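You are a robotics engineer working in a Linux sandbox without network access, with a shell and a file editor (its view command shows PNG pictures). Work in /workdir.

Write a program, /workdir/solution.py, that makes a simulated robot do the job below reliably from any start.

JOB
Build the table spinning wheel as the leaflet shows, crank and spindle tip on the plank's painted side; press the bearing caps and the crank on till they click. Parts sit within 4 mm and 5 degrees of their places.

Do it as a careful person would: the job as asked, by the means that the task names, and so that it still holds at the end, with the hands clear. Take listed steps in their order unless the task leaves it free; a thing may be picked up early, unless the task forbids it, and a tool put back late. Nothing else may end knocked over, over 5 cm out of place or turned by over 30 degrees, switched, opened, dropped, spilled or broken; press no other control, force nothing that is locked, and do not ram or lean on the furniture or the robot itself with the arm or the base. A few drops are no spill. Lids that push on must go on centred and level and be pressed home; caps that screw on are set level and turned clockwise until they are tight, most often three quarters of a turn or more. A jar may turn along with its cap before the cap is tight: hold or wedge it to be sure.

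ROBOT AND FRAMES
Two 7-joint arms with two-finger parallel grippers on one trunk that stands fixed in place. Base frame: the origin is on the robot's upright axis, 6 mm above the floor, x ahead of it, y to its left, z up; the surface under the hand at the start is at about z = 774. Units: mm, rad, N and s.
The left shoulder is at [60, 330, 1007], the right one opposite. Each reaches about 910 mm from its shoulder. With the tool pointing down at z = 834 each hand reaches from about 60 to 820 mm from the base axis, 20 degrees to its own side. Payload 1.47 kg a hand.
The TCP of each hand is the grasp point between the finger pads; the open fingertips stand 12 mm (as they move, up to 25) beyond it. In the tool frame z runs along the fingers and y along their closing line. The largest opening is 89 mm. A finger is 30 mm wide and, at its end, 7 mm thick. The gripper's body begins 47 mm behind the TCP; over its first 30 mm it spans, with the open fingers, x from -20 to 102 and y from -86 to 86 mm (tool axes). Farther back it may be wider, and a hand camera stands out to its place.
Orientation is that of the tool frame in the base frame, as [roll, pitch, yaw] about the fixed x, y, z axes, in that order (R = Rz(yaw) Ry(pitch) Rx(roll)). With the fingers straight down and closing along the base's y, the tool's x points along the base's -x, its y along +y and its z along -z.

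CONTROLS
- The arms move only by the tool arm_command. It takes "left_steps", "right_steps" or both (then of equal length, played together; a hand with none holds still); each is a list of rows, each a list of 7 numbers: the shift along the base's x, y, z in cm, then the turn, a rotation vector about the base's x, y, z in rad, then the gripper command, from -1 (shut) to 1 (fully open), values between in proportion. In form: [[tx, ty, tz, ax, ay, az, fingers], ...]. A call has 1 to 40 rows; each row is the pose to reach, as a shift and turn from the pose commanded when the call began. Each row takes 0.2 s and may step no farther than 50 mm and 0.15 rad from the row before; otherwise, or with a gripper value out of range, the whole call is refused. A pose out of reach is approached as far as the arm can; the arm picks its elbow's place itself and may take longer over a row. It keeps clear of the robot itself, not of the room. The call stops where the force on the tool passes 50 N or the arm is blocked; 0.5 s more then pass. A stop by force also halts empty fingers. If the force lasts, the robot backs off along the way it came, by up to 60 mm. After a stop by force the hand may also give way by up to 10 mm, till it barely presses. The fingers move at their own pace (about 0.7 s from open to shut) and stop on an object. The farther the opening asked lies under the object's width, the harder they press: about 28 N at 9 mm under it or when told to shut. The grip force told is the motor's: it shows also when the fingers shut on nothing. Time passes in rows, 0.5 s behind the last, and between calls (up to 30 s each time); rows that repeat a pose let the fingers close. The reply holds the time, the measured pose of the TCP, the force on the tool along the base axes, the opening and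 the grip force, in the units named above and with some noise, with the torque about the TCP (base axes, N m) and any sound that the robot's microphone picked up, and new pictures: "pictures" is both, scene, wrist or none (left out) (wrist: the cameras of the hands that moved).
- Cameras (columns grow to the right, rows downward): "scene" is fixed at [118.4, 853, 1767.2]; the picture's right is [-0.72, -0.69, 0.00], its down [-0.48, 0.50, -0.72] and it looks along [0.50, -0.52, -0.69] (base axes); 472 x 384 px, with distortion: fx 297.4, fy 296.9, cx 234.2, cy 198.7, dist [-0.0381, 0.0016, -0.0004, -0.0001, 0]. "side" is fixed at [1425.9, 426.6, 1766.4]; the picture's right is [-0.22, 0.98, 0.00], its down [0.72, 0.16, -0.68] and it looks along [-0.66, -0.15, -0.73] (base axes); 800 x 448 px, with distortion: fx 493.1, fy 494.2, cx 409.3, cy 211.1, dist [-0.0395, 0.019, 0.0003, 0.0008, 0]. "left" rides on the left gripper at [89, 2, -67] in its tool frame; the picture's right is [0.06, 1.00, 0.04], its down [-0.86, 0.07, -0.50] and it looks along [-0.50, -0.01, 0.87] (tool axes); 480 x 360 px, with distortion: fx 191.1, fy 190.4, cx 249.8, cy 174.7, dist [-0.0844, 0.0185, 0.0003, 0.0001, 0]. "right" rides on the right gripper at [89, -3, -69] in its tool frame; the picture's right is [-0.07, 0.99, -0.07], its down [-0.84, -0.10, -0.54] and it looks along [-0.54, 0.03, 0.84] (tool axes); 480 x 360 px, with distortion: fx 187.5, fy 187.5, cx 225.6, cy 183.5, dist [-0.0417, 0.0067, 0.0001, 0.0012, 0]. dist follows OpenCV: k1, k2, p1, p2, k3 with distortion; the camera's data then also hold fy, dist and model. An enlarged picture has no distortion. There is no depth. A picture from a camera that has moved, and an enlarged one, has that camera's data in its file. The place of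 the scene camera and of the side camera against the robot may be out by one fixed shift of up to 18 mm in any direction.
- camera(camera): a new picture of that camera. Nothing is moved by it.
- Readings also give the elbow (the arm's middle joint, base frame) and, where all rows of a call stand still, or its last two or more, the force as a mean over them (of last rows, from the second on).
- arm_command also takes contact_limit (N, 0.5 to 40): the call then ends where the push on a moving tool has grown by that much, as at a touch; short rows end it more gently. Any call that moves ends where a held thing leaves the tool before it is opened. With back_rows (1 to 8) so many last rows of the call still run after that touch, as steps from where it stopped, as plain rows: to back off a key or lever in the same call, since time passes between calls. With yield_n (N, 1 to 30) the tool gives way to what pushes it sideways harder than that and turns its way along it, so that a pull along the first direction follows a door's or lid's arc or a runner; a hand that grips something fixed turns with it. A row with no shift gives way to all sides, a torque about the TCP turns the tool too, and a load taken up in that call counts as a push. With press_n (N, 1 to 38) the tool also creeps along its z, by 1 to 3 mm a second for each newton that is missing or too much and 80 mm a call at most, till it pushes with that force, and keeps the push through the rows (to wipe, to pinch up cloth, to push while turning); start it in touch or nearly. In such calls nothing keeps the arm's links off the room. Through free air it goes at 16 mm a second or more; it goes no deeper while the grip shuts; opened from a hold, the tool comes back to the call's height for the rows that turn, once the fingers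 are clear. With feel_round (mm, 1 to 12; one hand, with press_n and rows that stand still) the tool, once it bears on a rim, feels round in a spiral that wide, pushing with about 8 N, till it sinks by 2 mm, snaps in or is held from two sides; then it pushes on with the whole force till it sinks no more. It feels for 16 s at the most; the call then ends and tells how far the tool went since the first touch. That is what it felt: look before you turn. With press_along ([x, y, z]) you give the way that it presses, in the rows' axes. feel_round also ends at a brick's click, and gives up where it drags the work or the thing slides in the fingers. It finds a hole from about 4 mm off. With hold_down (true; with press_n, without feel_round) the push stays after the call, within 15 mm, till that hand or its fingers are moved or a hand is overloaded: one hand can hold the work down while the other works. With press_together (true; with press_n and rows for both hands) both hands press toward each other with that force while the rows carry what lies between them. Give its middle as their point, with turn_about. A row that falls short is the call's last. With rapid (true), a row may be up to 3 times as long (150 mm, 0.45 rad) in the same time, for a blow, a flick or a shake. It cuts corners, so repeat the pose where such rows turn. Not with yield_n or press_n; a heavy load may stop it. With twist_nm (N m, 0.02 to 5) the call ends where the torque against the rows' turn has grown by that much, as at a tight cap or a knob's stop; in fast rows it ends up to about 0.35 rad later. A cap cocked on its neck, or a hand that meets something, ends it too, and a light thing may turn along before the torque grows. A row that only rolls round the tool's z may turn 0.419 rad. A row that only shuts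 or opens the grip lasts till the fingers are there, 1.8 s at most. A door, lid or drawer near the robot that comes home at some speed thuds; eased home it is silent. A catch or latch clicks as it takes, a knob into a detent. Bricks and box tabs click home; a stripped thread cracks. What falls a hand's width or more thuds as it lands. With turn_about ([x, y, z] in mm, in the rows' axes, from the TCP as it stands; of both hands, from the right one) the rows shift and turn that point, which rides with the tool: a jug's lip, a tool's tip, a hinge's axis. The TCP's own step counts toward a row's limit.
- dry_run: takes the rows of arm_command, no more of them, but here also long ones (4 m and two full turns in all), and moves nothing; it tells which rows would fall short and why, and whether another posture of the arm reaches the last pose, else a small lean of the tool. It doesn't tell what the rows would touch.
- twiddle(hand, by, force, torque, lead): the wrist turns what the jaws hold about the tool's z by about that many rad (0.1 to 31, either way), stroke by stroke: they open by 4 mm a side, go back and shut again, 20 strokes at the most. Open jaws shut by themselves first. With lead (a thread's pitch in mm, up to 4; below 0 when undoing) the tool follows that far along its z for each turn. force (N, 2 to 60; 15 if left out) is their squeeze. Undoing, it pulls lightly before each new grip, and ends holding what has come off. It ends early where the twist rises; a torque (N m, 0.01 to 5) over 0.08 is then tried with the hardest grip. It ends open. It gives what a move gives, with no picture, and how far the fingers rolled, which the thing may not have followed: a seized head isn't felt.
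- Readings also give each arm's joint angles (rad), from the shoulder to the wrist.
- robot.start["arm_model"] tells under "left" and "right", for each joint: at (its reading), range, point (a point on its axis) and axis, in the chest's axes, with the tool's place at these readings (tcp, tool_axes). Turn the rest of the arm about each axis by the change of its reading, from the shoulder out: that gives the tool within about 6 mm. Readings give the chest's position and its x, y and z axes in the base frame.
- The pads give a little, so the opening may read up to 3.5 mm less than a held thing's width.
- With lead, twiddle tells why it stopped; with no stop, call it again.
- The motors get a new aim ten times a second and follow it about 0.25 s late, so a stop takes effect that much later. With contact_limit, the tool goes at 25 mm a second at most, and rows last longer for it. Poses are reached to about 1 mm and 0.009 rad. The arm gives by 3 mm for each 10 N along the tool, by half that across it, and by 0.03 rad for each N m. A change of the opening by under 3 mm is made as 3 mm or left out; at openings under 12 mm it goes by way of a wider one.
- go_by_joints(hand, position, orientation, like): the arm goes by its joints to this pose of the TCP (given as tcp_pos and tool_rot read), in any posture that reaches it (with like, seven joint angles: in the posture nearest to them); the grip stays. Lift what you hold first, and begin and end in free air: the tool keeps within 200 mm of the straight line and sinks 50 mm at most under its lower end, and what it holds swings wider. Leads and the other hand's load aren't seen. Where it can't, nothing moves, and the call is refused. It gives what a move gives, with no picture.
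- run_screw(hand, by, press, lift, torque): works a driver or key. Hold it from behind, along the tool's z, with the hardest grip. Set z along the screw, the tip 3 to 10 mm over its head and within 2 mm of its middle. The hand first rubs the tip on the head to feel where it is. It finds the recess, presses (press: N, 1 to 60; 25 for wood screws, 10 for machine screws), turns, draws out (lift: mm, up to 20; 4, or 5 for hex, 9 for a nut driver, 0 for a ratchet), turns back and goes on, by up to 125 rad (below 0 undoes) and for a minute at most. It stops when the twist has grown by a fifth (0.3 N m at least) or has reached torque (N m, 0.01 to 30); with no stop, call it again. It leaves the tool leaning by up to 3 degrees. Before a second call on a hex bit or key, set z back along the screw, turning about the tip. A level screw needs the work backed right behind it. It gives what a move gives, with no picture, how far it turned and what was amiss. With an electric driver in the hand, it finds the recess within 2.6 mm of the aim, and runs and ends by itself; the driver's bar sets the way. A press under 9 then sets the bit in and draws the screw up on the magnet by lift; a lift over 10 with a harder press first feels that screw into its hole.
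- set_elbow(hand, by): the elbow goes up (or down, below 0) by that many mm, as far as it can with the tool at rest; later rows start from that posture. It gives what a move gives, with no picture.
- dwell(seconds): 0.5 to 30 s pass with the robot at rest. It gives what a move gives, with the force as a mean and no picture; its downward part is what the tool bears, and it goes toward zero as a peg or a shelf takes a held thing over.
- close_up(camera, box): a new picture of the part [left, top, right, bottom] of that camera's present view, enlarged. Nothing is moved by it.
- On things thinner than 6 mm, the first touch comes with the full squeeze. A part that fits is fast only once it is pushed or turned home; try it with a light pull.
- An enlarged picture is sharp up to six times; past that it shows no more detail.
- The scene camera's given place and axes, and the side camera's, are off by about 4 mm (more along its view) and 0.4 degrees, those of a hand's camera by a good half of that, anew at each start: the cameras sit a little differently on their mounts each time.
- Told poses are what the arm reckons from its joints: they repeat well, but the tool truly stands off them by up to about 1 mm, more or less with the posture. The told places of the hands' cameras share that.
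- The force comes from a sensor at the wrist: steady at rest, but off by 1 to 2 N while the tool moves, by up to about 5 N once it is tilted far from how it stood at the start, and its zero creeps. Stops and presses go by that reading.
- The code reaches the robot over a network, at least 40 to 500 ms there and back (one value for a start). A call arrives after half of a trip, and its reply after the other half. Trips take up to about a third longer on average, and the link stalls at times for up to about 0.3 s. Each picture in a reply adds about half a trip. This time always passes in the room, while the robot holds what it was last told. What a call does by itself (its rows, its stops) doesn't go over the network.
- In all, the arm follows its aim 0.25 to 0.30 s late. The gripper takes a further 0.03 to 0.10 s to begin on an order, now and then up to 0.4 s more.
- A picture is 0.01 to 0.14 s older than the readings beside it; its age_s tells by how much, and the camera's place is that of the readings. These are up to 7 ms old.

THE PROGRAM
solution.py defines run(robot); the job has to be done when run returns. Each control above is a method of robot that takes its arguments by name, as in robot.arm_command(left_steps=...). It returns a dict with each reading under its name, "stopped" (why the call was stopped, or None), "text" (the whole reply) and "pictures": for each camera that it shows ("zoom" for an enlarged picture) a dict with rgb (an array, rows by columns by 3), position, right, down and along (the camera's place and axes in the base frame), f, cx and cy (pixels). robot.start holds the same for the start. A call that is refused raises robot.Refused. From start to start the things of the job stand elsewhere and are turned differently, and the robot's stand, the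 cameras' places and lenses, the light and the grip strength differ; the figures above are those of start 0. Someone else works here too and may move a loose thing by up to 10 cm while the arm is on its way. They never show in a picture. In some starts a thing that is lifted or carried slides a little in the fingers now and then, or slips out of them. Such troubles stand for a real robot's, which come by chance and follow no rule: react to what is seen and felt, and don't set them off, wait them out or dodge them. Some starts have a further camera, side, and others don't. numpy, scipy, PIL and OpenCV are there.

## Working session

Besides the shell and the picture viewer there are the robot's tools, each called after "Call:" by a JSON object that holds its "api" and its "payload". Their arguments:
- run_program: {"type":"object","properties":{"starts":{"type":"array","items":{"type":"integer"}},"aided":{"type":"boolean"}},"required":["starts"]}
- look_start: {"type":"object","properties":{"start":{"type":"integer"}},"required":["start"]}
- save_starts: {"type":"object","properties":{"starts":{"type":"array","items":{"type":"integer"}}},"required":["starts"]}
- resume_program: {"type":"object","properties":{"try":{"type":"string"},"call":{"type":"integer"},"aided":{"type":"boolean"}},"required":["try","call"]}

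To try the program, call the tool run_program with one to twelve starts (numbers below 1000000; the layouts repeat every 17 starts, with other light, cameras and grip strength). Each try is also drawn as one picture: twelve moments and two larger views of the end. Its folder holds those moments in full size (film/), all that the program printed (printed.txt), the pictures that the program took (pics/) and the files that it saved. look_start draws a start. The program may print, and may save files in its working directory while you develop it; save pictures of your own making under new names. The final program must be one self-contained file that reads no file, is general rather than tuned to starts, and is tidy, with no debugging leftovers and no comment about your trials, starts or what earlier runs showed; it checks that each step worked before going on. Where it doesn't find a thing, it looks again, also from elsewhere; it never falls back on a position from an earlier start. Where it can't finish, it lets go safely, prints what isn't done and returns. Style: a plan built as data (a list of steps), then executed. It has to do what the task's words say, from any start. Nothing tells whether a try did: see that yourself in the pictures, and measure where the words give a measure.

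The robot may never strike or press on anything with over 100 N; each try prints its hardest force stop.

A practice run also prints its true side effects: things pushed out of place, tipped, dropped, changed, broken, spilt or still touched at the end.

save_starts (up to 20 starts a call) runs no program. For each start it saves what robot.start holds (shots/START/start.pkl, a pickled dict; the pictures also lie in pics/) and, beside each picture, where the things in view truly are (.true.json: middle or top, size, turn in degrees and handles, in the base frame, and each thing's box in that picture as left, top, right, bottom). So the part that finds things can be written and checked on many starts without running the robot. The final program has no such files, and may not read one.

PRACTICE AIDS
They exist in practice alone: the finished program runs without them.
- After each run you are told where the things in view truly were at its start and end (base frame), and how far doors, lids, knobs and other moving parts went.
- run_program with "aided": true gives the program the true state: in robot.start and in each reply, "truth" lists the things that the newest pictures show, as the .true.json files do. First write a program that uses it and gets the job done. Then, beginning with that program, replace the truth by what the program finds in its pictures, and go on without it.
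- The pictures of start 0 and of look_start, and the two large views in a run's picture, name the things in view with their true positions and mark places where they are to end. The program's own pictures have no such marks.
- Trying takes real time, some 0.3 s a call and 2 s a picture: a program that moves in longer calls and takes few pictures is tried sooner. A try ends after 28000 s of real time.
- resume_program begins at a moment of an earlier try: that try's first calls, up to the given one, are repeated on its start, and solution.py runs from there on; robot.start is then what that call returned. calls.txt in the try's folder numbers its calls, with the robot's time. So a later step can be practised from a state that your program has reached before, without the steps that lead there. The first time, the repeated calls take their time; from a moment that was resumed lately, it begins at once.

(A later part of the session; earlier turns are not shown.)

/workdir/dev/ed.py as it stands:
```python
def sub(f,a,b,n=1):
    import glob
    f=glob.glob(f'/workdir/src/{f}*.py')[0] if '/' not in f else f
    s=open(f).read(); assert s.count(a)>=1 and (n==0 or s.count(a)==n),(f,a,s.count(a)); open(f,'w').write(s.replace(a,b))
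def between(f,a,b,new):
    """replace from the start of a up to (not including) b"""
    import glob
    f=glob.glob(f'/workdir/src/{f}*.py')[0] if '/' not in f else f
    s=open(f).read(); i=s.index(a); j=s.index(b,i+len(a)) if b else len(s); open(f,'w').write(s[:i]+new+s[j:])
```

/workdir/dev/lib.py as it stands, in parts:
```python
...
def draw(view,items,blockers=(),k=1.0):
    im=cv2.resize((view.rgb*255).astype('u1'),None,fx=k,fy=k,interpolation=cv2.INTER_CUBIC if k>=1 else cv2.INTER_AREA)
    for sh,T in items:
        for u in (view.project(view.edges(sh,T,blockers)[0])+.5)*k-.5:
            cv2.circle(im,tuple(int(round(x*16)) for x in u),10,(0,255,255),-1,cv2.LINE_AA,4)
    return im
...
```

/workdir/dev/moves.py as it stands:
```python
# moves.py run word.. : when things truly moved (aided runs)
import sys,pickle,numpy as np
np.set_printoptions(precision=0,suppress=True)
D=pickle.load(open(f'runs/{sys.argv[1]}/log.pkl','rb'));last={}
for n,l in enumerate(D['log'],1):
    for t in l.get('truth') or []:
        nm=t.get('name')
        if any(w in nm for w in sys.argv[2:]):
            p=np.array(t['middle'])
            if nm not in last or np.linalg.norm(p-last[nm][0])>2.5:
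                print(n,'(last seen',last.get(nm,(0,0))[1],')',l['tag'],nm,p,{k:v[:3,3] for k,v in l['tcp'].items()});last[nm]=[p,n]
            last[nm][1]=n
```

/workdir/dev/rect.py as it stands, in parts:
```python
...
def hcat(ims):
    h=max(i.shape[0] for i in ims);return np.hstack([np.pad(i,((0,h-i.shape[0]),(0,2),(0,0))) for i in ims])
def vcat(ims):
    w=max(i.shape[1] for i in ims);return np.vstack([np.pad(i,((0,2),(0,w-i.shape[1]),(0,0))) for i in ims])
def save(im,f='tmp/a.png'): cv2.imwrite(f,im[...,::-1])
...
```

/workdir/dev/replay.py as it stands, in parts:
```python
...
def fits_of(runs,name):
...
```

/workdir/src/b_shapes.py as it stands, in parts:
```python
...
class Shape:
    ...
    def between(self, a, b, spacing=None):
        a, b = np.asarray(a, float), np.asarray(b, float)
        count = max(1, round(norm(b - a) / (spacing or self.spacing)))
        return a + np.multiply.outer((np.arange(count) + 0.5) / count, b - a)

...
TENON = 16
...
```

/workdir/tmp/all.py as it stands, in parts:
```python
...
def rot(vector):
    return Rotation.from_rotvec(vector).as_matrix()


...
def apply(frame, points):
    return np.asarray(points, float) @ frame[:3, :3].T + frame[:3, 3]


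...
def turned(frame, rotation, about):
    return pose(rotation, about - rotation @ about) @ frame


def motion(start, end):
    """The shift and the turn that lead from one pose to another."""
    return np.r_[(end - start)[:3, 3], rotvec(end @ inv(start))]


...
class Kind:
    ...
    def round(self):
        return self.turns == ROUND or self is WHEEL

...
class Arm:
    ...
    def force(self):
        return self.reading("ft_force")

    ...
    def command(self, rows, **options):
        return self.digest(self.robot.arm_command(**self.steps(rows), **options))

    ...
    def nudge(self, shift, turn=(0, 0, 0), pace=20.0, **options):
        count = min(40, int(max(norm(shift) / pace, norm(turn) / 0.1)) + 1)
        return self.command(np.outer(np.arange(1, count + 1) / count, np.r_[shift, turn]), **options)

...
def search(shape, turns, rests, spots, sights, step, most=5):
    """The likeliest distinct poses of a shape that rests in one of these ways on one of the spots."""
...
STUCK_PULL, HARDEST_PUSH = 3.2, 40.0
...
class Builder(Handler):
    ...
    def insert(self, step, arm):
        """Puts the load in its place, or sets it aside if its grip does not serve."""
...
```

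View /workdir/tmp/a.png

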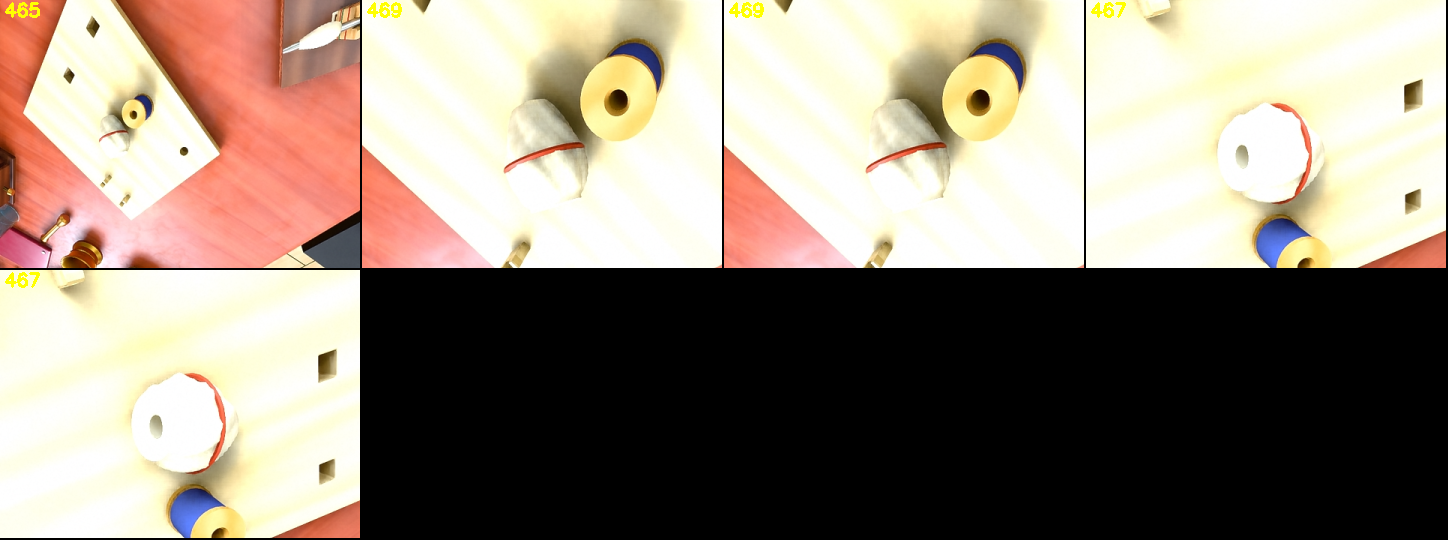

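```bash
cd /workdir; export OMP_NUM_THREADS=1 OPENBLAS_NUM_THREADS=1; python3 - <<'E'
import pickle
D=pickle.load(open('runs/028_start66/log.pkl','rb'))
for l in D['log'][430:440]:
    for t in l.get('truth') or []:
        if 'cone' in t['name']: print(t)
E
sed -i "s/np.array(t\['middle'\])/np.array(t.get('middle_mm') or t.get('middle') or t.get('position') or t.get('top'))/" dev/moves.py
python3 dev/moves.py 028_start66 cone 'spindle parts' | head -8;  python3 dev/moves.py 027_start66 cone 'spindle parts' | head -8
```

```text
{'name': 'dressed wool cone', 'centre': [606.0, 453.0, 829.0], 'size': [45.0, 43.0, 56.0], 'yaw': -175.0, 'tilt': 113, 'foot_top_z': [792.0, 865.0]}
{'name': 'dressed wool cone', 'centre': [606.0, 453.0, 829.0], 'size': [45.0, 43.0, 56.0], 'yaw': -175.0, 'tilt': 113, 'foot_top_z': [792.0, 865.0]}
{'name': 'dressed wool cone', 'centre': [606.0, 453.0, 829.0], 'size': [45.0, 43.0, 56.0], 'yaw': -175.0, 'tilt': 113, 'foot_top_z': [792.0, 865.0]}
1 (last seen 0 )  dressed wool cone None {'left': array([ 470.,  641., 1127.]), 'right': array([ 573., -111.,  955.])}
3 (last seen 0 )  dressed wool cone None {'left': array([ 499.,   93., 1166.]), 'right': array([ 470., -640., 1127.])}Traceback (most recent call last):
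  File "/workdir/dev/moves.py", line 10, in <module>
    if nm not in last or np.linalg.norm(p-last[nm][0])>2.5:
                                        ~^~~~~~~~~~~~
TypeError: unsupported operand type(s) for -: 'NoneType' and 'NoneType'
Traceback (most recent call last):
  File "/workdir/dev/moves.py", line 10, in <module>
    if nm not in last or np.linalg.norm(p-last[nm][0])>2.5:
                                        ~^~~~~~~~~~~~
TypeError: unsupported operand type(s) for -: 'NoneType' and 'NoneType'
```

```bash
cd /workdir; export OMP_NUM_THREADS=1 OPENBLAS_NUM_THREADS=1; sed -i "s/t.get('middle_mm') or/t.get('centre') or/" dev/moves.py
python3 dev/moves.py 028_start66 cone 'spindle parts' | head -6;  python3 dev/moves.py 027_start66 cone 'spindle parts' | head -6; cat dev/calls.py
```

```text
1 (last seen 0 )  dressed wool cone [554. 490. 836.] {'left': array([ 470.,  641., 1127.]), 'right': array([ 573., -111.,  955.])}
5 (last seen 0 ) front cap spindle parts board [606. 466. 811.] {'left': array([ 564.,  147., 1050.]), 'right': array([ 470., -639., 1128.])}
310 (last seen 295 ) rear short post dressed wool cone [606. 453. 829.] {'left': array([414., 195., 891.]), 'right': array([ 470., -640., 1126.])}
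310 (last seen 295 ) rear short post spindle parts board [612. 456. 811.] {'left': array([414., 195., 891.]), 'right': array([ 470., -640., 1126.])}
1352 (last seen 1349 ) wool cone dressed wool cone [464. 120. 990.] {'left': array([468., 139., 982.]), 'right': array([ 470., -640., 1127.])}
1360 (last seen 1353 ) wool cone dressed wool cone [466. 122. 936.] {'left': array([469., 140., 992.]), 'right': array([ 470., -640., 1127.])}
3 (last seen 0 )  dressed wool cone [554. 490. 836.] {'left': array([ 499.,   93., 1166.]), 'right': array([ 470., -640., 1127.])}
5 (last seen 0 )  spindle parts board [606. 466. 811.] {'left': array([ 501.,  192., 1046.]), 'right': array([ 470., -640., 1127.])}
534 (last seen 515 ) rear short post dressed wool cone [598. 458. 829.] {'left': array([ 464.,  167., 1179.]), 'right': array([ 470., -639., 1126.])}
537 (last seen 515 ) rear short post spindle parts board [613. 457. 811.] {'left': array([ 470.,  640., 1127.]), 'right': array([ 471., -216., 1188.])}
826 (last seen 823 ) wool cone dressed wool cone [464. 118. 992.] {'left': array([466., 127., 979.]), 'right': array([ 470., -640., 1127.])}
835 (last seen 827 ) wool cone dressed wool cone [465. 121. 936.] {'left': array([467., 129., 995.]), 'right': array([ 470., -639., 1127.])}
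import pickle,sys,re
D=pickle.load(open(f'/workdir/runs/{sys.argv[1]}/log.pkl','rb'))
for a in sys.argv[2:]:
  i,j=map(int,(a+'-'+a).split('-')[:2])
  for l in D['log'][i-1:j]:
    if l['call']=='close_up': continue
    for h in('left','right'):
      if h+'_steps' in l['args'] or l['args'].get('hand')==h or l['call']=='dwell':
        g=lambda k:re.search(k+r': (.*)',l['text']).group(1).replace(', ',' ')
        print(l['n'],h[0],g('clock'),g(h+'_tcp_pos'),'F',g(h+'_ft_force'),'M',g(h+'_moment'),'w',g(h+'_gripper_width'),g(h+'_finger_force'),len(l['args'].get(h+'_steps',[])),{k:v for k,v in l['args'].items() if 'steps' not in k} or '')
```

```bash
cd /workdir; export OMP_NUM_THREADS=1 OPENBLAS_NUM_THREADS=1; python3 dev/calls.py 028_start66 290-309; echo; python3 dev/calls.py 027_start66 512-529
```

```text
290 l 1562.2 [677.9 370.7 904.2] F [0.5 -0.8 -0.2] M [0.12 0.07 -0.01] w 88.4 0.0 13 
292 l 1564.4 [677.9 370.8 904.7] F [0.6 -1.0 -0.2] M [0.15 0.08 0.0] w 30.4 0.1 2 
293 l 1567.1 [677.5 370.7 859.5] F [0.8 -0.3 -0.4] M [0.05 0.12 -0.01] w 30.4 0.0 3 {'contact_limit': 5.0}
294 l 1568.7 [677.7 370.6 859.9] F [1.9 -1.3 0.2] M [0.16 0.08 -0.01] w 21.2 28.1 2 
296 l 1570.6 [677.2 370.9 862.6] F [1.0 -1.4 -5.6] M [0.03 0.03 -0.02] w 21.2 28.3 2 
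297 l 1574.0 [677.5 371.3 862.5] F [0.5 -0.7 -5.8] M [0.06 0.05 0.0] w 21.2 28.3 13 
298 l 1577.3 [677.3 370.5 864.5] F [-0.5 -2.0 -1.0] M [0.0 0.03 -0.03] w 21.2 27.4 13 
299 l 1578.5 [677.5 371.3 867.4] F [1.1 -1.0 -5.8] M [-0.05 -0.05 -0.02] w 21.2 27.8 2 
300 l 1582.1 [677.2 371.0 867.8] F [1.2 -1.1 -5.6] M [0.02 0.03 -0.01] w 21.2 27.4 13 
301 l 1585.4 [677.1 370.6 868.1] F [0.1 -0.8 -5.5] M [0.16 0.05 -0.03] w 21.2 27.7 13 
302 l 1588.9 [677.5 370.7 870.1] F [0.8 -1.0 -0.7] M [0.04 0.09 -0.02] w 21.2 28.0 13 
303 l 1590.0 [677.2 370.6 872.6] F [0.6 -0.5 -5.7] M [0.01 0.0 -0.02] w 21.2 28.1 2 
304 l 1593.4 [677.3 370.6 872.7] F [1.5 -2.2 -5.2] M [0.07 0.02 -0.01] w 21.2 28.0 13 
305 l 1596.8 [678.0 370.8 875.0] F [1.1 -1.1 -0.9] M [0.05 0.07 -0.01] w 21.2 28.0 13 
306 l 1598.0 [677.4 370.5 878.1] F [1.0 -0.9 -5.7] M [0.07 0.04 -0.02] w 21.2 28.1 2 
307 l 1600.2 [677.4 370.4 945.1] F [0.6 -0.2 -5.5] M [0.11 0.11 -0.01] w 21.2 27.6 6 
308 l 1603.2 [414.6 195.5 944.1] F [0.5 -0.3 -0.2] M [0.03 0.05 -0.02] w 21.2 28.2 11 
309 l 1606.3 [414.5 194.9 890.9] F [0.5 -1.0 -0.2] M [0.13 0.07 -0.01] w 21.2 27.7 3 {'contact_limit': 5.0}

512 l 1299.0 [677.7 370.7 904.5] F [0.6 -0.7 -0.2] M [0.11 0.09 -0.02] w 30.8 0.0 3 
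513 l 1301.5 [677.8 370.5 859.7] F [0.6 -0.8 0.2] M [0.11 0.08 -0.01] w 30.8 0.0 3 {'contact_limit': 5.0}
514 l 1302.9 [677.8 370.4 859.7] F [0.9 -0.9 0.4] M [0.09 0.08 0.0] w 21.2 28.3 2 
516 l 1304.7 [677.5 370.5 861.9] F [0.5 -1.0 -5.2] M [0.04 -0.03 -0.02] w 21.2 28.2 2 
517 l 1308.1 [677.9 371.0 862.3] F [-0.6 -0.7 -4.5] M [0.09 0.02 0.01] w 21.2 27.6 13 
518 l 1311.5 [677.8 370.4 864.4] F [-1.3 -1.3 0.3] M [0.03 0.08 -0.01] w 21.2 27.5 13 
519 l 1312.7 [677.4 370.6 867.2] F [0.7 -0.8 -5.5] M [0.04 0.02 -0.01] w 21.2 28.3 2 
520 l 1316.0 [677.9 370.6 867.3] F [0.9 -1.1 -5.3] M [0.05 0.0 0.01] w 21.2 27.8 13 
521 l 1319.5 [677.6 370.9 868.1] F [-0.3 -0.4 -3.5] M [0.09 0.12 -0.02] w 21.2 28.0 13 
522 l 1322.8 [677.8 370.4 869.8] F [0.4 -1.7 0.0] M [0.09 0.08 -0.01] w 21.2 27.5 13 
523 l 1324.0 [677.8 370.7 872.2] F [1.0 -1.3 -5.4] M [0.05 0.0 -0.01] w 21.2 28.0 2 
524 l 1327.4 [677.9 370.8 873.3] F [1.0 -1.9 -4.9] M [0.12 0.02 0.0] w 21.2 27.9 13 
525 l 1330.7 [678.3 370.4 874.7] F [0.8 -1.4 0.2] M [0.08 -0.02 0.0] w 21.2 27.8 13 
526 l 1331.9 [677.8 370.6 877.8] F [0.6 -1.4 -5.0] M [0.09 0.0 0.02] w 21.2 28.2 2 
527 l 1334.0 [677.3 370.6 945.3] F [-0.7 -0.2 -4.5] M [0.15 0.11 0.01] w 21.2 28.2 6 
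528 l 1336.8 [454.4 220.8 959.4] F [-0.1 -0.7 -0.4] M [0.1 -0.02 -0.01] w 21.2 27.8 10 
529 l 1338.4 [454.4 220.8 959.5] F [0.8 -0.6 0.0] M [0.09 0.12 -0.01] w 51.2 0.0 2 
```

```bash
cd /workdir; export OMP_NUM_THREADS=1 OPENBLAS_NUM_THREADS=1; cat > dev/pulls.py <<'E'
import pickle,sys,re,numpy as np,glob
hist=[]
for d in sys.argv[1:]:
    L=pickle.load(open(d+'/log.pkl','rb'))['log']
    for h in('left','right'):
        M=[l for l in L if l['call']=='arm_command' and h+'_steps' in l['args'] and 'text' in l and h+'_ft_force' in l['text']]
        F=lambda l:eval(re.search(h+r'_ft_force: (.*)',l['text'])[1])[2]
        i=0
        while i<len(M)-1:
            r=M[i]['args'][h+'_steps']
            if len(r)==2 and abs(r[-1][2]-.5)<.01 and abs(r[-1][0])<1e-6 and 'contact_limit' not in M[i]['args']:
                f0=F(M[i-2]);z0=M[i-1]['tcp'][h][2,3];seq=[]
                while len(M[i]['args'][h+'_steps']) in(2,13) and M[i]['tcp'][h][2,3]-z0<30:
                    seq.append(round(f0-F(M[i]),1));i+=1
                hist+=seq
                if seq and (max(seq)>2 or f0-F(M[i])>2): print(d[5:],M[i]['tag'],seq,'next %.1f at %.0f'%(f0-F(M[i]),M[i]['tcp'][h][2,3]-z0))
            i+=1
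print(np.histogram(hist,np.arange(-2,9,.5)))
E
python3 dev/pulls.py runs/02[1-7]* | cut -c1-200; grep -n "TENON =\|TENON," src/b_*.py | head -2; sed -n '/def force/,/^$/p;/def nudge/,/^$/p;/def command/,/^$/p' src/f_arm.py
```

```text
021_start19 front short post [5.3, 4.9, 1.6, 5.8, 5.1, 0.8, 5.4, 4.7, 0.1, -0.3] next 0.2 at 84
021_start32 rear short post [5.8, 4.4, 1.9, 5.3, 5.3, 5.1, 0.1, 5.6, 4.9, 0.2, 5.4, 5.3] next 0.4 at 85
022_start27 rear short post [5.5, 5.6, 3.3, 0.7, 5.2, 5.8, 5.3, 2.9, 0.0, 5.1, 5.5, -0.1, -0.1] next 0.1 at 82
022_start28 front short post [6.2, 3.8, -0.4, 6.0, 5.1, 3.6, 0.5, 5.6, -1.1, 0.3] next 0.8 at 83
022_start30 rear short post [5.8, 5.5, 3.4, 5.8, 5.5, 5.5, 1.9, 5.5, 5.3, -0.1, 0.3] next 0.4 at 82
022_start43 rear short post [5.9, 3.2, 6.3, 5.3, 0.4, 5.8, 6.0, -1.9, 0.2] next 0.6 at 84
023_start34 rear short post [5.9, 4.8, 0.3, 6.1, 4.8, 0.4, 5.9, 3.9, 0.1, 0.2] next 0.3 at 84
023_start36 rear short post [5.2, 4.8, 0.3, 5.3, 4.8, 0.7, 5.1, 5.2, -0.1, -0.1] next 0.4 at 84
023_start39 rear short post [5.9, 5.1, 3.8, -0.7, 6.2, 5.5, 2.4, 6.1, 5.7, 3.0, 6.1, 5.7] next 0.4 at 84
026_start45 front short post [5.9, 5.0, 0.0, 5.5, 3.2, 5.5, 5.4, -1.3, 0.4] next 0.3 at 83
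026_start47 rear short post [5.5, 5.5, 3.6, 0.2, 5.3, 5.2, 5.1, 1.1, 5.0, 5.0, 3.1, -2.0, 0.4] next 0.1 at 84
026_start49 rear short post [5.7, 5.4, 0.5, 5.8, 5.7, 5.6, 2.3, 5.7, 5.4, -1.6, 0.3] next 0.4 at 83
026_start53 front short post [5.7, 5.1, 1.4, 5.7, 5.0, 0.6, 5.4, 4.9, -0.2, 0.2] next 0.4 at 83
026_start56 rear short post [5.7, 4.9, 0.6, 5.5, 5.1, 5.0, -0.2, 5.3, 5.2, -0.4, 5.5, -0.1] next 0.1 at 81
026_start60 rear short post [5.9, 4.5, 1.3, 6.3, 5.7, 0.7, 6.3, 3.7, 0.3, 0.5] next 1.1 at 83
027_start61 rear short post [5.8, 5.3, 3.6, 1.0, 5.9, 5.6, 3.4, 0.6, 5.5, 5.7, 3.2, 5.7] next -0.1 at 85
027_start64 rear short post [6.5, 5.2, 2.5, 6.3, 5.9, 5.3, 1.2, 5.9, 5.2, 0.2, 5.9, 5.8, -0.4] next 0.0 at 83
027_start66 rear short post [5.4, 4.7, -0.1, 5.7, 5.5, 3.7, 0.2, 5.6, 5.1, 0.0, 5.2] next 4.7 at 86
(array([  3,   2,   1,  63, 344, 306,  14,   3,   2,   2,   8,   8,   1,
        11,  42,  52,  11,   1,   0,   0,   0]), array([-2. , -1.5, -1. , -0.5,  0. ,  0.5,  1. ,  1.5,  2. ,  2.5,  3. ,
        3.5,  4. ,  4.5,  5. ,  5.5,  6. ,  6.5,  7. ,  7.5,  8. ,  8.5]))
129:TENON = 16
166:    shape.box((-half_x, half_x), ys, (TENON, slot), "wood")
    def force(self):
        return self.reading("ft_force")

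    def command(self, rows, **options):
        return self.digest(self.robot.arm_command(**self.steps(rows), **options))

    def nudge(self, shift, turn=(0, 0, 0), pace=20.0, **options):
        count = min(40, int(max(norm(shift) / pace, norm(turn) / 0.1)) + 1)
        return self.command(np.outer(np.arange(1, count + 1) / count, np.r_[shift, turn]), **options)
```

```bash
cd /workdir; python3 - <<'E'
import sys;sys.path.insert(0,'dev')
from ed import *
between('l_','''        for _ in range(40):
            tool, frame, pull''','''        arm.nudge(-Z * 8, pace=2''','''        for _ in range(40):
            if unloaded - arm.force[2] < STUCK_PULL:
                arm.nudge(Z * 5, pace=4)
            tool, frame = arm.pose, arm.pose @ arm.load.offset
            if unloaded - arm.force[2] >= STUCK_PULL:
                axis, foot = frame[:3, :3] @ next(axes), apply(frame, Z * 6)
                arm.command([motion(tool, turned(tool, rot(axis * 0.065 * side), foot)) for side in (1, 1, -1, -1) * 3 + (0,)])
            elif tool[2, 3] > start + TENON + 2:
                return
''')
E
cat src/d_vision.py src/g_finding.py; sed -n '/^def cone_shape/,/^$/p' src/b_shapes.py
```

```text
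# ---------------------------------------------------------------------------- seeing

DIRECTIONS = 12
Fit = namedtuple("Fit", "pose support seen information")


def camera_pose(picture):
    axes = np.column_stack([picture["right"], picture["down"], picture["along"]])
    return pose(rot(rotvec(axes)), picture["position"])


def ramp(value, low, high):
    return np.clip((value - low) / (high - low), 0, 1)


def colour_likeness(rgb):
    """For each of COLOURS, how well each pixel agrees with it (0 to 1)."""
    hue, saturation, value = cv2.split(cv2.cvtColor(rgb, cv2.COLOR_RGB2HSV))

    def band(low, high, soft):
        off = abs((hue - (low + high) / 2 + 180) % 360 - 180) - (high - low) / 2
        return ramp(off, soft, 0)

    lit = ramp(value, 0.06, 0.14)
    return [lit * like for like in (
        band(22, 46, 8) * ramp(saturation, 0.05, 0.15),
        band(5, 30, 10) * ramp(saturation, 0.2, 0.45),
        band(-25, 15, 9) * ramp(saturation, 0.45, 0.68),
        band(75, 185, 25) * ramp(saturation, 0.1, 0.25),
        band(200, 255, 20) * ramp(saturation, 0.2, 0.35),
        ramp(saturation, 0.6, 0.4) * ramp(value, 0.15, 0.35),
        band(25, 48, 8) * ramp(saturation, 0.5, 0.78))]


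class View:
    """An enlarged picture of a hand camera, with the camera's corrected pose."""

    def __init__(self, picture, correction, balance):
        self.told = camera_pose(picture)
        self.pose = self.told @ correction
        self.f = picture["f"]
        self.centre = np.array([picture["cx"], picture["cy"]]) - 0.5
        self.rgb = np.asarray(picture["rgb"], np.float32) / 255
        self.size = np.array(self.rgb.shape[1::-1])
        self.lab = cv2.GaussianBlur(cv2.cvtColor(self.rgb, cv2.COLOR_RGB2Lab), (0, 0), 0.8)
        self.balance = balance
        self.cached_cues = {}

    @property
    def eye(self):
        return self.pose[:3, 3]

    def local(self, points):
        return (points - self.eye) @ self.pose[:3, :3]

    def project(self, points):
        local = self.local(points)
        return local[..., :2] / np.maximum(local[..., 2:], 1) * self.f + self.centre

    def pixel_size(self, points):
        return np.maximum(self.local(points)[..., 2], 1) / self.f

    def frames(self, points):
        pixels = self.project(points)
        return ((pixels > 2) & (pixels < self.size - 3)).all(-1)

    def on_level(self, pixels, z):
        rays = np.column_stack([(pixels - self.centre) / self.f, np.ones(len(pixels))]) @ self.pose[:3, :3].T
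        return self.eye + rays * ((z - self.eye[2]) / np.minimum(rays[:, 2:], -1e-3))

    def unhidden(self, shape, frame, points, blockers):
        """Which of these points of the shape show in the picture."""
        points = apply(frame, points)
        keep = self.frames(points)
        for solid, place in [(shape, frame), *(blocker for blocker in blockers if blocker[0] is not shape)]:
            back = inv(place)
            keep[keep] = ~solid.hides(apply(back, points[keep]), apply(back, self.eye), -0.25 if solid is shape else -1)
        return keep

    def edges(self, shape, frame, blockers, most=None):
        """The visible edge points, their normals in the picture, and which way along them is brighter."""
        rows = thinned(shape.edges(apply(inv(frame), self.eye)), most)
        rows = rows[self.unhidden(shape, frame, rows[:, :3], blockers)]
        points = apply(frame, rows[:, :3])
        pixels = self.project(points)
        along = self.project(points + rows[:, 3:6] @ frame[:3, :3].T) - pixels
        normals = unit(along)[:, ::-1] * [1, -1]
        bright = np.sign(dot(self.project(points + rows[:, 6:] @ frame[:3, :3].T) - pixels, normals))
        keep = norm(along, axis=1) * self.pixel_size(points) > 0.25
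        return points[keep], normals[keep], bright[keep]

    def skin(self, shape, frame, blockers, most=None):
        rows = thinned(shape.skin, most)
        rows = rows[self.unhidden(shape, frame, rows[:, :3], blockers)]
        return apply(frame, rows[:, :3]), rows[:, 3].astype(int)

    def match(self, points, normals, bright, reach):
        """How far along its normal (mm) each point's edge shows, and how clearly (0 to 1)."""
        size = self.pixel_size(points)
        width = np.maximum(reach / size, 1.2)[:, None]
        half = int(min(np.median(width) * 1.5, 30)) + 3
        offsets = np.arange(-half, half + 1.0)
        line = self.project(points)[:, None] + normals[:, None] * offsets[:, None]
        aside = (normals[:, ::-1] * [1, -1])[:, None]
        profile = sum(cv2.remap(self.lab, (line + aside * k).astype(np.float32), None, cv2.INTER_LINEAR,
                                borderMode=cv2.BORDER_REPLICATE) for k in (-2, -0.7, 0.7, 2)) / 4
        change = profile[:, 2:] - profile[:, :-2]
        strength = norm(change, axis=2)
        before, here, after = strength[:, :-2], strength[:, 1:-1], strength[:, 2:]
        peak = (here >= before) & (here > after) & (change[:, 1:-1, 0] * bright[:, None] >= 0)
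        where = offsets[2:-2] + 0.5 * (before - after) / np.minimum(before - 2 * here + after, -1e-6) * peak
        clarity = peak * here ** 2 / (here ** 2 + 3.5 ** 2) * (abs(where) < 1.5 * width)
        best = np.arange(len(points)), (clarity * here ** 0.3 * np.exp(-(where / width) ** 2)).argmax(1)
        return where[best] * size, clarity[best]

    def cues(self, shrink):
        """Maps of the shrunk picture: an edge in each direction, then the likeness to each colour."""
        if shrink not in self.cached_cues:
            rgb = cv2.resize(self.rgb, None, fx=1 / shrink, fy=1 / shrink, interpolation=cv2.INTER_AREA)
            lab = cv2.GaussianBlur(cv2.cvtColor(rgb, cv2.COLOR_RGB2Lab), (0, 0), 0.6)
            gx, gy = (cv2.Scharr(lab, -1, *order) / 16 for order in ((1, 0), (0, 1)))
            xx, xy, yy = dot(gx, gx), dot(gx, gy), dot(gy, gy)
            total = xx + yy + 1e-6
            maps = []
            for c, s, _ in circle(2 * DIRECTIONS)[:DIRECTIONS]:
                share = (xx * c * c + 2 * xy * c * s + yy * s * s) / total
                edge = cv2.dilate(share ** 6 * total / (total + 5.0 ** 2), np.ones((2, 2)))
                maps.append(cv2.blur(edge, (2, 2), anchor=(0, 0)))
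            maps = np.pad(np.array(maps + colour_likeness(rgb * np.float32(self.balance))), ((0, 0), (1, 1), (1, 1)))
            self.cached_cues[shrink] = (maps * 255).astype(np.uint8)
        return self.cached_cues[shrink]

    def likeness(self, shape, frame, shifts, step, blockers):
        """How well the picture agrees with the shape at each shift of its pose (0 to 1)."""
        shrink = max(1.0, round(2 * 0.6 * step / self.pixel_size(apply(frame, shape.middle))) / 2)
        cues = self.cues(shrink)
        moves = (shifts @ self.pose[:3, :3]).astype(np.float32)
        centre = ((self.centre + 0.5) / shrink + 1).astype(np.float32)

        def mean_cue(points, channels):
            if len(points) < 6:
                return np.zeros(len(shifts))
            local = self.local(points).astype(np.float32)
            gain = np.float32(self.f / shrink) / np.maximum(local[:, 2:] + moves[:, 2], 1)
            u, v = (np.clip((local[:, k, None] + moves[:, k]) * gain + centre[k], 0, cues.shape[2 - k] - 1)
                    .astype(np.int32) for k in (0, 1))
            index = (channels.astype(np.int32)[:, None] * cues.shape[1] + v) * cues.shape[2] + u
            return cues.take(index).sum(0, dtype=np.int32) / (255 * (len(points) + 2))

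        points, normals, _ = self.edges(shape, frame, blockers, 200)
        directions = np.rint(np.arctan2(normals[:, 1], normals[:, 0]) * DIRECTIONS / PI) % DIRECTIONS
        spots, colours = self.skin(shape, frame, blockers, 80)
        return mean_cue(points, directions) * (0.3 + 0.7 * mean_cue(spots, DIRECTIONS + colours))


def thinned(rows, most):
    if most is None or len(rows) <= most:
        return rows
    return rows[(np.arange(most) * 0.6180339887 % 1 * len(rows)).astype(int)]


def fit(shape, start, sights, slack, axes=np.eye(3), pivot=None, reaches=(3, 2, 1.2, 0.8, 0.6)):
    """Moves a pose till the shape's edges lie on those of the pictures.

    sights are pairs of a view and what may hide the shape in it. slack is how far the start may
    be off: three shifts along the axes, then three turns round them at the pivot.
    """
    pivot = shape.middle if pivot is None else pivot
    frame = start.copy()
    whiten = np.kron(np.eye(2), axes.T) / np.asarray(slack, float)[:, None]
    for reach in reaches:
        centre = apply(frame, pivot)
        rows = []
        for view, blockers in sights:
            points, normals, bright = view.edges(shape, frame, blockers)
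            if len(points):
                slopes = (view.project(points) - view.centre) / view.f
                push = np.column_stack([normals, -dot(normals, slopes)]) @ view.pose[:3, :3].T
                rows.append(np.column_stack([push, np.cross(points - centre, push), view.pixel_size(points),
                                             *view.match(points, normals, bright, reach)]))
        if not rows:
            return Fit(start, 0.0, 0, np.zeros((6, 6)))
        rows = np.vstack(rows)
        jacobian, (size, gap, clarity) = rows[:, :6], rows[:, 6:].T
        drift = whiten @ np.r_[centre - apply(start, pivot), rotvec(frame @ inv(start))]
        move = np.zeros(6)
        for tolerance in (1.5, 0.8, 0.5, 0.4):
            miss = (gap - jacobian @ move) / (tolerance * np.maximum(reach, 1.5 * size))
            weighted = jacobian.T * (clarity / (1 + miss ** 2) ** 2 / (0.5 ** 2 + size ** 2))
            move = np.linalg.solve(weighted @ jacobian + whiten.T @ whiten, weighted @ gap - whiten.T @ drift)
        frame = shifted(turned(frame, rot(move[3:]), centre), move[:3])
    support = np.mean(clarity * (abs(gap - jacobian @ move) < np.maximum(0.5, size)))
    return Fit(frame, support, len(rows), weighted @ jacobian)


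# ---------------------------------------------------------------------------- finding things

SOCKETS = np.array([(x, y, 0.0) for x, y in (*TALL_SOCKETS, *SHORT_SOCKETS, DISTAFF_HOLE)])
BOARD_COLOUR = np.array([0.75, 0.63, 0.42])


def white_balance(view, board_points):
    """The gains that give the board its usual colour."""
    columns, rows = np.rint(view.project(board_points[view.frames(board_points)])).astype(int).T
    return BOARD_COLOUR / np.median(view.rgb[rows, columns], axis=0)


def plan_view(view, image, centre, half, cell):
    """The image as seen straight from above on the level of centre, and the place of each cell."""
    steps = np.arange(-half, half, cell)
    places = (grid(steps, steps, [0]) + centre).reshape(len(steps), len(steps), 3)
    pixels = view.project(places).astype(np.float32)
    return cv2.remap(image, pixels, None, cv2.INTER_LINEAR, borderMode=cv2.BORDER_REPLICATE), places


def spot_plank(view, centre, scale):
    """A rough pose of the plank from its five dark sockets in bright frames, or None."""
    light, places = plan_view(view, np.ascontiguousarray(view.lab[..., 0]), centre, 450, 1.5)
    frames = cv2.dilate(light, np.ones((6, 6)))
    around = np.sort([np.roll(frames, np.rint(way[:2] * 7).astype(int), (0, 1)) for way in circle(8)], axis=0)[1]
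    hole = cv2.GaussianBlur(light, (0, 0), 2.2)
    contrast = cv2.GaussianBlur((around - hole) / (around + 15), (0, 0), 1)
    peaks = np.argwhere((contrast == cv2.dilate(contrast, np.ones((11, 11)))) & (contrast > 0.2))
    peaks = peaks[np.argsort(-contrast[tuple(peaks.T)])[:60]]
    spots, pattern = places[tuple(peaks.T)] @ [1, 1j, 0], SOCKETS @ [1, 1j, 0] * scale
    best, found = 3.5, None
    for a, b in itertools.permutations(spots, 2):
        gain = (b - a) / (pattern[3] - pattern[0])
        if 0.85 < abs(gain) < 1.15:
            matched = spots[abs((a + gain * (pattern - pattern[0]))[:, None] - spots).argmin(1)]
            gain, origin = np.polyfit(pattern, matched, 1)
            miss = abs(gain * pattern + origin - matched).max()
            if miss < best:
                position = view.eye + ([origin.real, origin.imag, centre[2]] - view.eye) / abs(gain)
                best, found = miss, pose(rot(Z * np.angle(gain)), position)
    return found


Sighting = namedtuple("Sighting", "arm camera plank scale information")


def calibrate(sightings, arms, felt_heights=()):
    """The plank's pose and size and the cameras' true seats, from views of the plank and touches on it."""
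    arm_noise = np.diag([0.3, 0.3, 0.3, 0.0007, 0.0007, 0.0007]) ** 2
    whiteners = [inv(np.linalg.cholesky(inv(seen.information) + arm_noise)) for seen in sightings]

    def unpack(x):
        seats = {arm: pose(rot(seat[3:]), seat[:3]) for arm, seat in zip(arms, x[5:].reshape(-1, 6))}
        return pose(rot(Z * x[3]), x[:3]), x[4], seats

    def misses(x):
        plank, scale, seats = unpack(x)
        rows = [x[5:] / ([4, 4, 8, 0.006, 0.006, 0.006] * len(arms)), [(scale - USUAL_SCALE) / 0.03],
                np.subtract(felt_heights, plank[2, 3]) / 0.4]
        for seen, whiten in zip(sightings, whiteners):
            found = seen.camera @ seats[seen.arm] @ scaled(seen.plank, scale / seen.scale)
            rows.append(whiten @ np.r_[(found - plank)[:3, 3], rotvec(found @ inv(plank))])
        return np.concatenate(rows)

    last = sightings[-1].camera @ sightings[-1].plank
    start = np.r_[last[:3, 3], heading(last), sightings[-1].scale, np.zeros(6 * len(arms))]
    solution = least_squares(misses, start, x_scale="jac")
    return *unpack(solution.x), abs(solution.fun).max()


def resting(shape, down):
    """The shape's pose when it rests on z = 0 with that direction down."""
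    rotation = swing(down, -Z)
    return pose(rotation, [*(rotation @ -shape.middle)[:2], -(shape.corners @ rotation[2]).min()])


def leanings(kind, scale):
    """Poses in which a part leans on something, with its lowest point on z = 0."""
    shape, sides = kind.shape(scale), [-Y] if kind.round else circle(8)[:8 // kind.turns]
    slopes = np.linspace(-PI / 2, PI / 2, int(PI * shape.radius / 13) + 3)[1:-1]
    return [resting(shape, side * np.cos(slope) + Z * np.sin(slope)) for side in sides for slope in slopes]


def headings(frame, turns, count):
    """The pose turned about the vertical in so many steps, but for those that look alike."""
    span = 2 * PI / (turns if abs(frame[2, 2]) > 0.99 else 1)
    count = max(1, round(count * span / (2 * PI))) if span > 1 else 1
    return [pose(rot(Z * span * k / count)) @ frame for k in range(count)]


def search(shape, turns, rests, spots, sights, step, most=5):
    """The likeliest distinct poses of a shape that rests in one of these ways on one of the spots."""
    found = []
    tiles = np.unique((spots - spots.min(0)) // (50 * step), axis=0, return_inverse=True)[1].ravel()
    frames = [frame for rest in rests for frame in
              headings(rest, turns, 3.5 * norm(apply(rest, shape.corners)[:, :2], axis=1).max() / step)]
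    for tile in (spots[tiles == k] for k in np.unique(tiles)):
        middle = tile.mean(0)
        for frame in frames:
            scores = np.mean([np.sqrt(view.likeness(shape, shifted(frame, middle), tile - middle, step, []))
                              for view, _ in sights], axis=0)
            found.append((scores.max(), shifted(frame, tile[scores.argmax()])))
    distinct = []
    for _, frame in sorted(found, key=lambda entry: -entry[0]):
        if len(distinct) < most and all(norm(apply(frame - other, shape.corners), axis=1).max() > 4 * step
                                        for other in distinct):
            distinct.append(frame)
    return distinct


def agreement(shape, result, sights, enough=30):
    """How well a fitted shape's edges and colours agree with the pictures (0 to 1); less if not enough points show."""
    likes = [np.zeros(1)]
    for view, blockers in sights:
        spots, colours = view.skin(shape, result.pose, blockers, 300)
        columns, rows = np.rint(view.project(spots) + 1).astype(int).T
        likes.append(view.cues(1.0)[DIRECTIONS + colours, rows, columns] / 255)
    colour = np.concatenate(likes).mean() if len(shape.skin) else 1
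    return result.support * min(1, result.seen / enough) * (0.3 + 0.7 * colour)


def right_way_round(wheel, sights):
    """The wheel's pose or the reversed one, whichever the ends of its axle agree with."""
    ends, slack = axle_ends_shape(wheel.shape.scale), (3, 3, 0.5, 0.01, 0.01, 0.01)
    return max(wheel.pose, wheel.pose @ pose(rot(Y * PI)),
               key=lambda frame: fit(ends, frame, sights, slack, reaches=(4, 3, 2, 1.2, 1)).support)


def refit(shape, frame, sights, slack, axes=np.eye(3), pivot=None, slide=12):
    """The pose and agreement of a shape that may have slid and turned a little.

    It slides along the first two axes, and turns about the third or about its own z.
    """
    pivot = shape.middle if pivot is None else pivot
    shifts = grid(*[np.arange(-slide, slide + 1)] * 2, [0]) @ axes.T
    pitch = min(0.08, 2 / norm(shape.corners - pivot, axis=1).max())
    hinges = [axes[:, 2], frame[:3, 2]] if abs(axes[:, 2] @ frame[:3, 2]) < 0.9 else [axes[:, 2]]
    starts = [turned(frame, rot(hinge * pitch * k), apply(frame, pivot)) for hinge in hinges for k in range(-7, 8)]
    scores = np.array([sum(view.likeness(shape, start, shifts, 1.3, blockers) for view, blockers in sights)
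                       for start in starts])
    start, shift = np.unravel_index(scores.argmax(), scores.shape)
    stayed, moved = (fit(shape, start, sights, slack, axes, pivot, (2.5, 2, 1.5, 1, 0.8, 0.6))
                     for start in (frame, shifted(starts[start], shifts[shift])))
    best = moved if agreement(shape, moved, sights, 120) > 1.1 * agreement(shape, stayed, sights) + 0.05 else stayed
    return best.pose, agreement(shape, best, sights)


def cone_shape(scale):
    shape = Shape(scale)
    shape.lathe([(15.5, 0), (21.5, 9), (23, 18), (22, 27), (19, 40), (13, 53), (9, 58)], "white", rings=(0,))
    shape.paint(circle(60) * 23.6 + Z * 27, "red")
    shape.ring(24.4, 26.6)
    shape.ring(6.5, 0, bright_out=1)
    shape.ring(5.4, 58, bright_out=1)
    return shape
```

```bash
cd /workdir; export OMP_NUM_THREADS=1 OPENBLAS_NUM_THREADS=1; sed -n '/    def ring/,/^$/p;/    def lathe/,/^$/p;/    def paint/,/^$/p' src/b_shapes.py; sed -n '/^def draw/,/^def [a-z]*(/p;/^def viewof/,/^def [a-z]*(/p' dev/lib.py; cat dev/resee.py; grep -n "fits\|FITS" dev/rec.py | cut -c1-330
```

```text
    def paint(self, points, colour):
        self.surface = np.vstack([self.surface, points * self.scale])
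        if colour:
            rows = np.column_stack([points * self.scale, np.full(len(points), COLOURS.index(colour))])
            self.skin = np.vstack([self.skin, rows])

    def ring(self, r, z, at=(0, 0), bright_out=0, bright_up=0):
        out = circle(max(10, round(2 * PI * r / self.spacing)))
        self.mark(out * r + [*at, z], np.cross(Z, out), out * bright_out + Z * bright_up)

    def lathe(self, profile, colour=None, rings=(), at=(0, 0)):
        """A body turned about z from its profile (r, z); rings are the profile's sharp corners."""
        for a, b in zip(profile, profile[1:]):
            self.solid(np.vstack([circle(12) * r + [*at, z] for r, z in (a, b)]))
            way = unit(np.subtract(b, a))
            rows = [[*np.array([*at, z, r]) * self.scale, *way] for r, z in self.between(a, b)]
            self.flanks = np.vstack([self.flanks, rows])
            for r, z in self.between(a, b, 2 * self.spacing):
                self.paint(circle(max(6, round(PI * r / self.spacing))) * r + [*at, z], colour)
        for index in rings:
            self.ring(*profile[index], at)

def draw(view,items,blockers=(),k=1.0):
    im=cv2.resize((view.rgb*255).astype('u1'),None,fx=k,fy=k,interpolation=cv2.INTER_CUBIC if k>=1 else cv2.INTER_AREA)
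    for sh,T in items:
        for u in (view.project(view.edges(sh,T,blockers)[0])+.5)*k-.5:
            cv2.circle(im,tuple(int(round(x*16)) for x in u),10,(0,255,255),-1,cv2.LINE_AA,4)
    return im
def yawof(T): return np.degrees(np.arctan2(T[1,0],T[0,0]))
def viewof(l,fix,bal=np.ones(3)): return View(loadpic(l['file']),fix[l['cam']],bal)
def benchof(N):
# resee.py kind run:n ... : refit again and draw
__name__='x'
exec(open('dev/replay.py').read())
ims=[]
for a in sys.argv[2:]:
    r,ns=a.split(':');ns=set(map(int,ns.split(',')))
    for r,f,sh,S,t in fits_of([r],sys.argv[1]):
        if f['n'] in ns:
            ns.remove(f['n']);P,sc=refit(sh,f['start'],S,f['slack'],**(dict(f['k'],slide=26) if 'axes' in f['k'] else f['k']))
            for v,b in S:
                im=draw(v,[(sh,P)],b,.75);cv2.putText(im,'%d %.2f'%(f['n'],sc),(4,16),0,.6,(255,255,0),2);ims.append(im)
            if not ns: break
save(vcat([hcat(ims[i:i+4]) for i in range(0,len(ims),4)]))
5:LOG=[]; TAG=['']; NOTE=[]; W=[]; FITS=[]
38:    r=_refit(shape,frame,sights,slack,**k);FITS.append(dict(n=len(LOG),start=frame,end=r[0],score=r[1],slack=slack,k=k));return r
40:    F=FITS[-1];p=k.get('pivot',thing.shape.middle);A=k['axes'][:,[1,2,0]] if slack is HELD else np.eye(3);F['name']=thing.kind.name if thing.kind else 'plank';F['state']=_state(s);F['views']=len(sights)
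80:        _pk.dump(dict(start={k:v for k,v in robot.start.items()},log=LOG,note=NOTE,fits=FITS),open('log.pkl','wb'))
```

```bash
cd /workdir; export OMP_NUM_THREADS=1 OPENBLAS_NUM_THREADS=1; cat dev/replay.py; rm -f tmp/a.png; cat > tmp/cone1.py <<'E'
__name__='x'
exec(open('dev/replay.py').read())
ims=[]
for r,f,sh,S,t in fits_of(['027_start61','027_start63'],'wool cone'):
    if len(ims)<4 and f['n'] not in [x[0] for x in ims] and (len(ims)<2 or r.endswith('63')):
        v,b=S[0];ims.append((f['n'],draw(v,[(sh,f['end'])],b,1.4)))
ims=[x[1] for x in ims]
save(vcat([hcat(ims[i:i+2]) for i in range(0,len(ims),2)]))
E
python3 tmp/cone1.py
```

```text
exec(open('dev/lib.py').read())
def fits_of(runs,name):
    for r in runs:
        D=loadrun('runs/'+r)
        for f in D['fits']:
            if f.get('name')!=name: continue
            N=f['state'];k=BYNAME[name];sh=k.shape(N['s']);b=benchof(N);S=[]
            for n in range(f['n']-f['views']+1,f['n']+1) if f['views']==1 else [l['n'] for l in D['log'][:f['n']] if l['call']=='close_up'][-2:]:
                l=D['log'][n-1]
                S.append((viewof(l,N['fix'],N['bal'][l['cam']]),grippers(l)+[(p.shape,p.pose) for p in b.parts+b.supports if not(p.kind is k and min(norm(p.middle-apply(F,sh.middle)) for F in(f['start'],f['end']))<3)]))
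            T=[t for t in (l['truth'] or []) if t['name'].split()[-1]==name.split()[-1]]
            t=min(T,key=lambda t:norm(apply(f['start'],sh.middle)-t['centre'])) if T else None
            yield r,f,sh,S,t
if __name__=='__main__':
    for r,f,sh,S,t in fits_of(sys.argv[2:],sys.argv[1]):
        P,sc=refit(sh,f['start'],S,f['slack'],**f['k'])
        e=lambda P:norm(apply(P,sh.middle)-t['centre']) if t else -1
        print(r[-2:],f['n'],'H' if 'axes' in f['k'] else len(S),'%.2f>%.2f'%(f['score'],sc),'e%.1f>%.1f'%(e(f['end']),e(P)),end=' | ')
```

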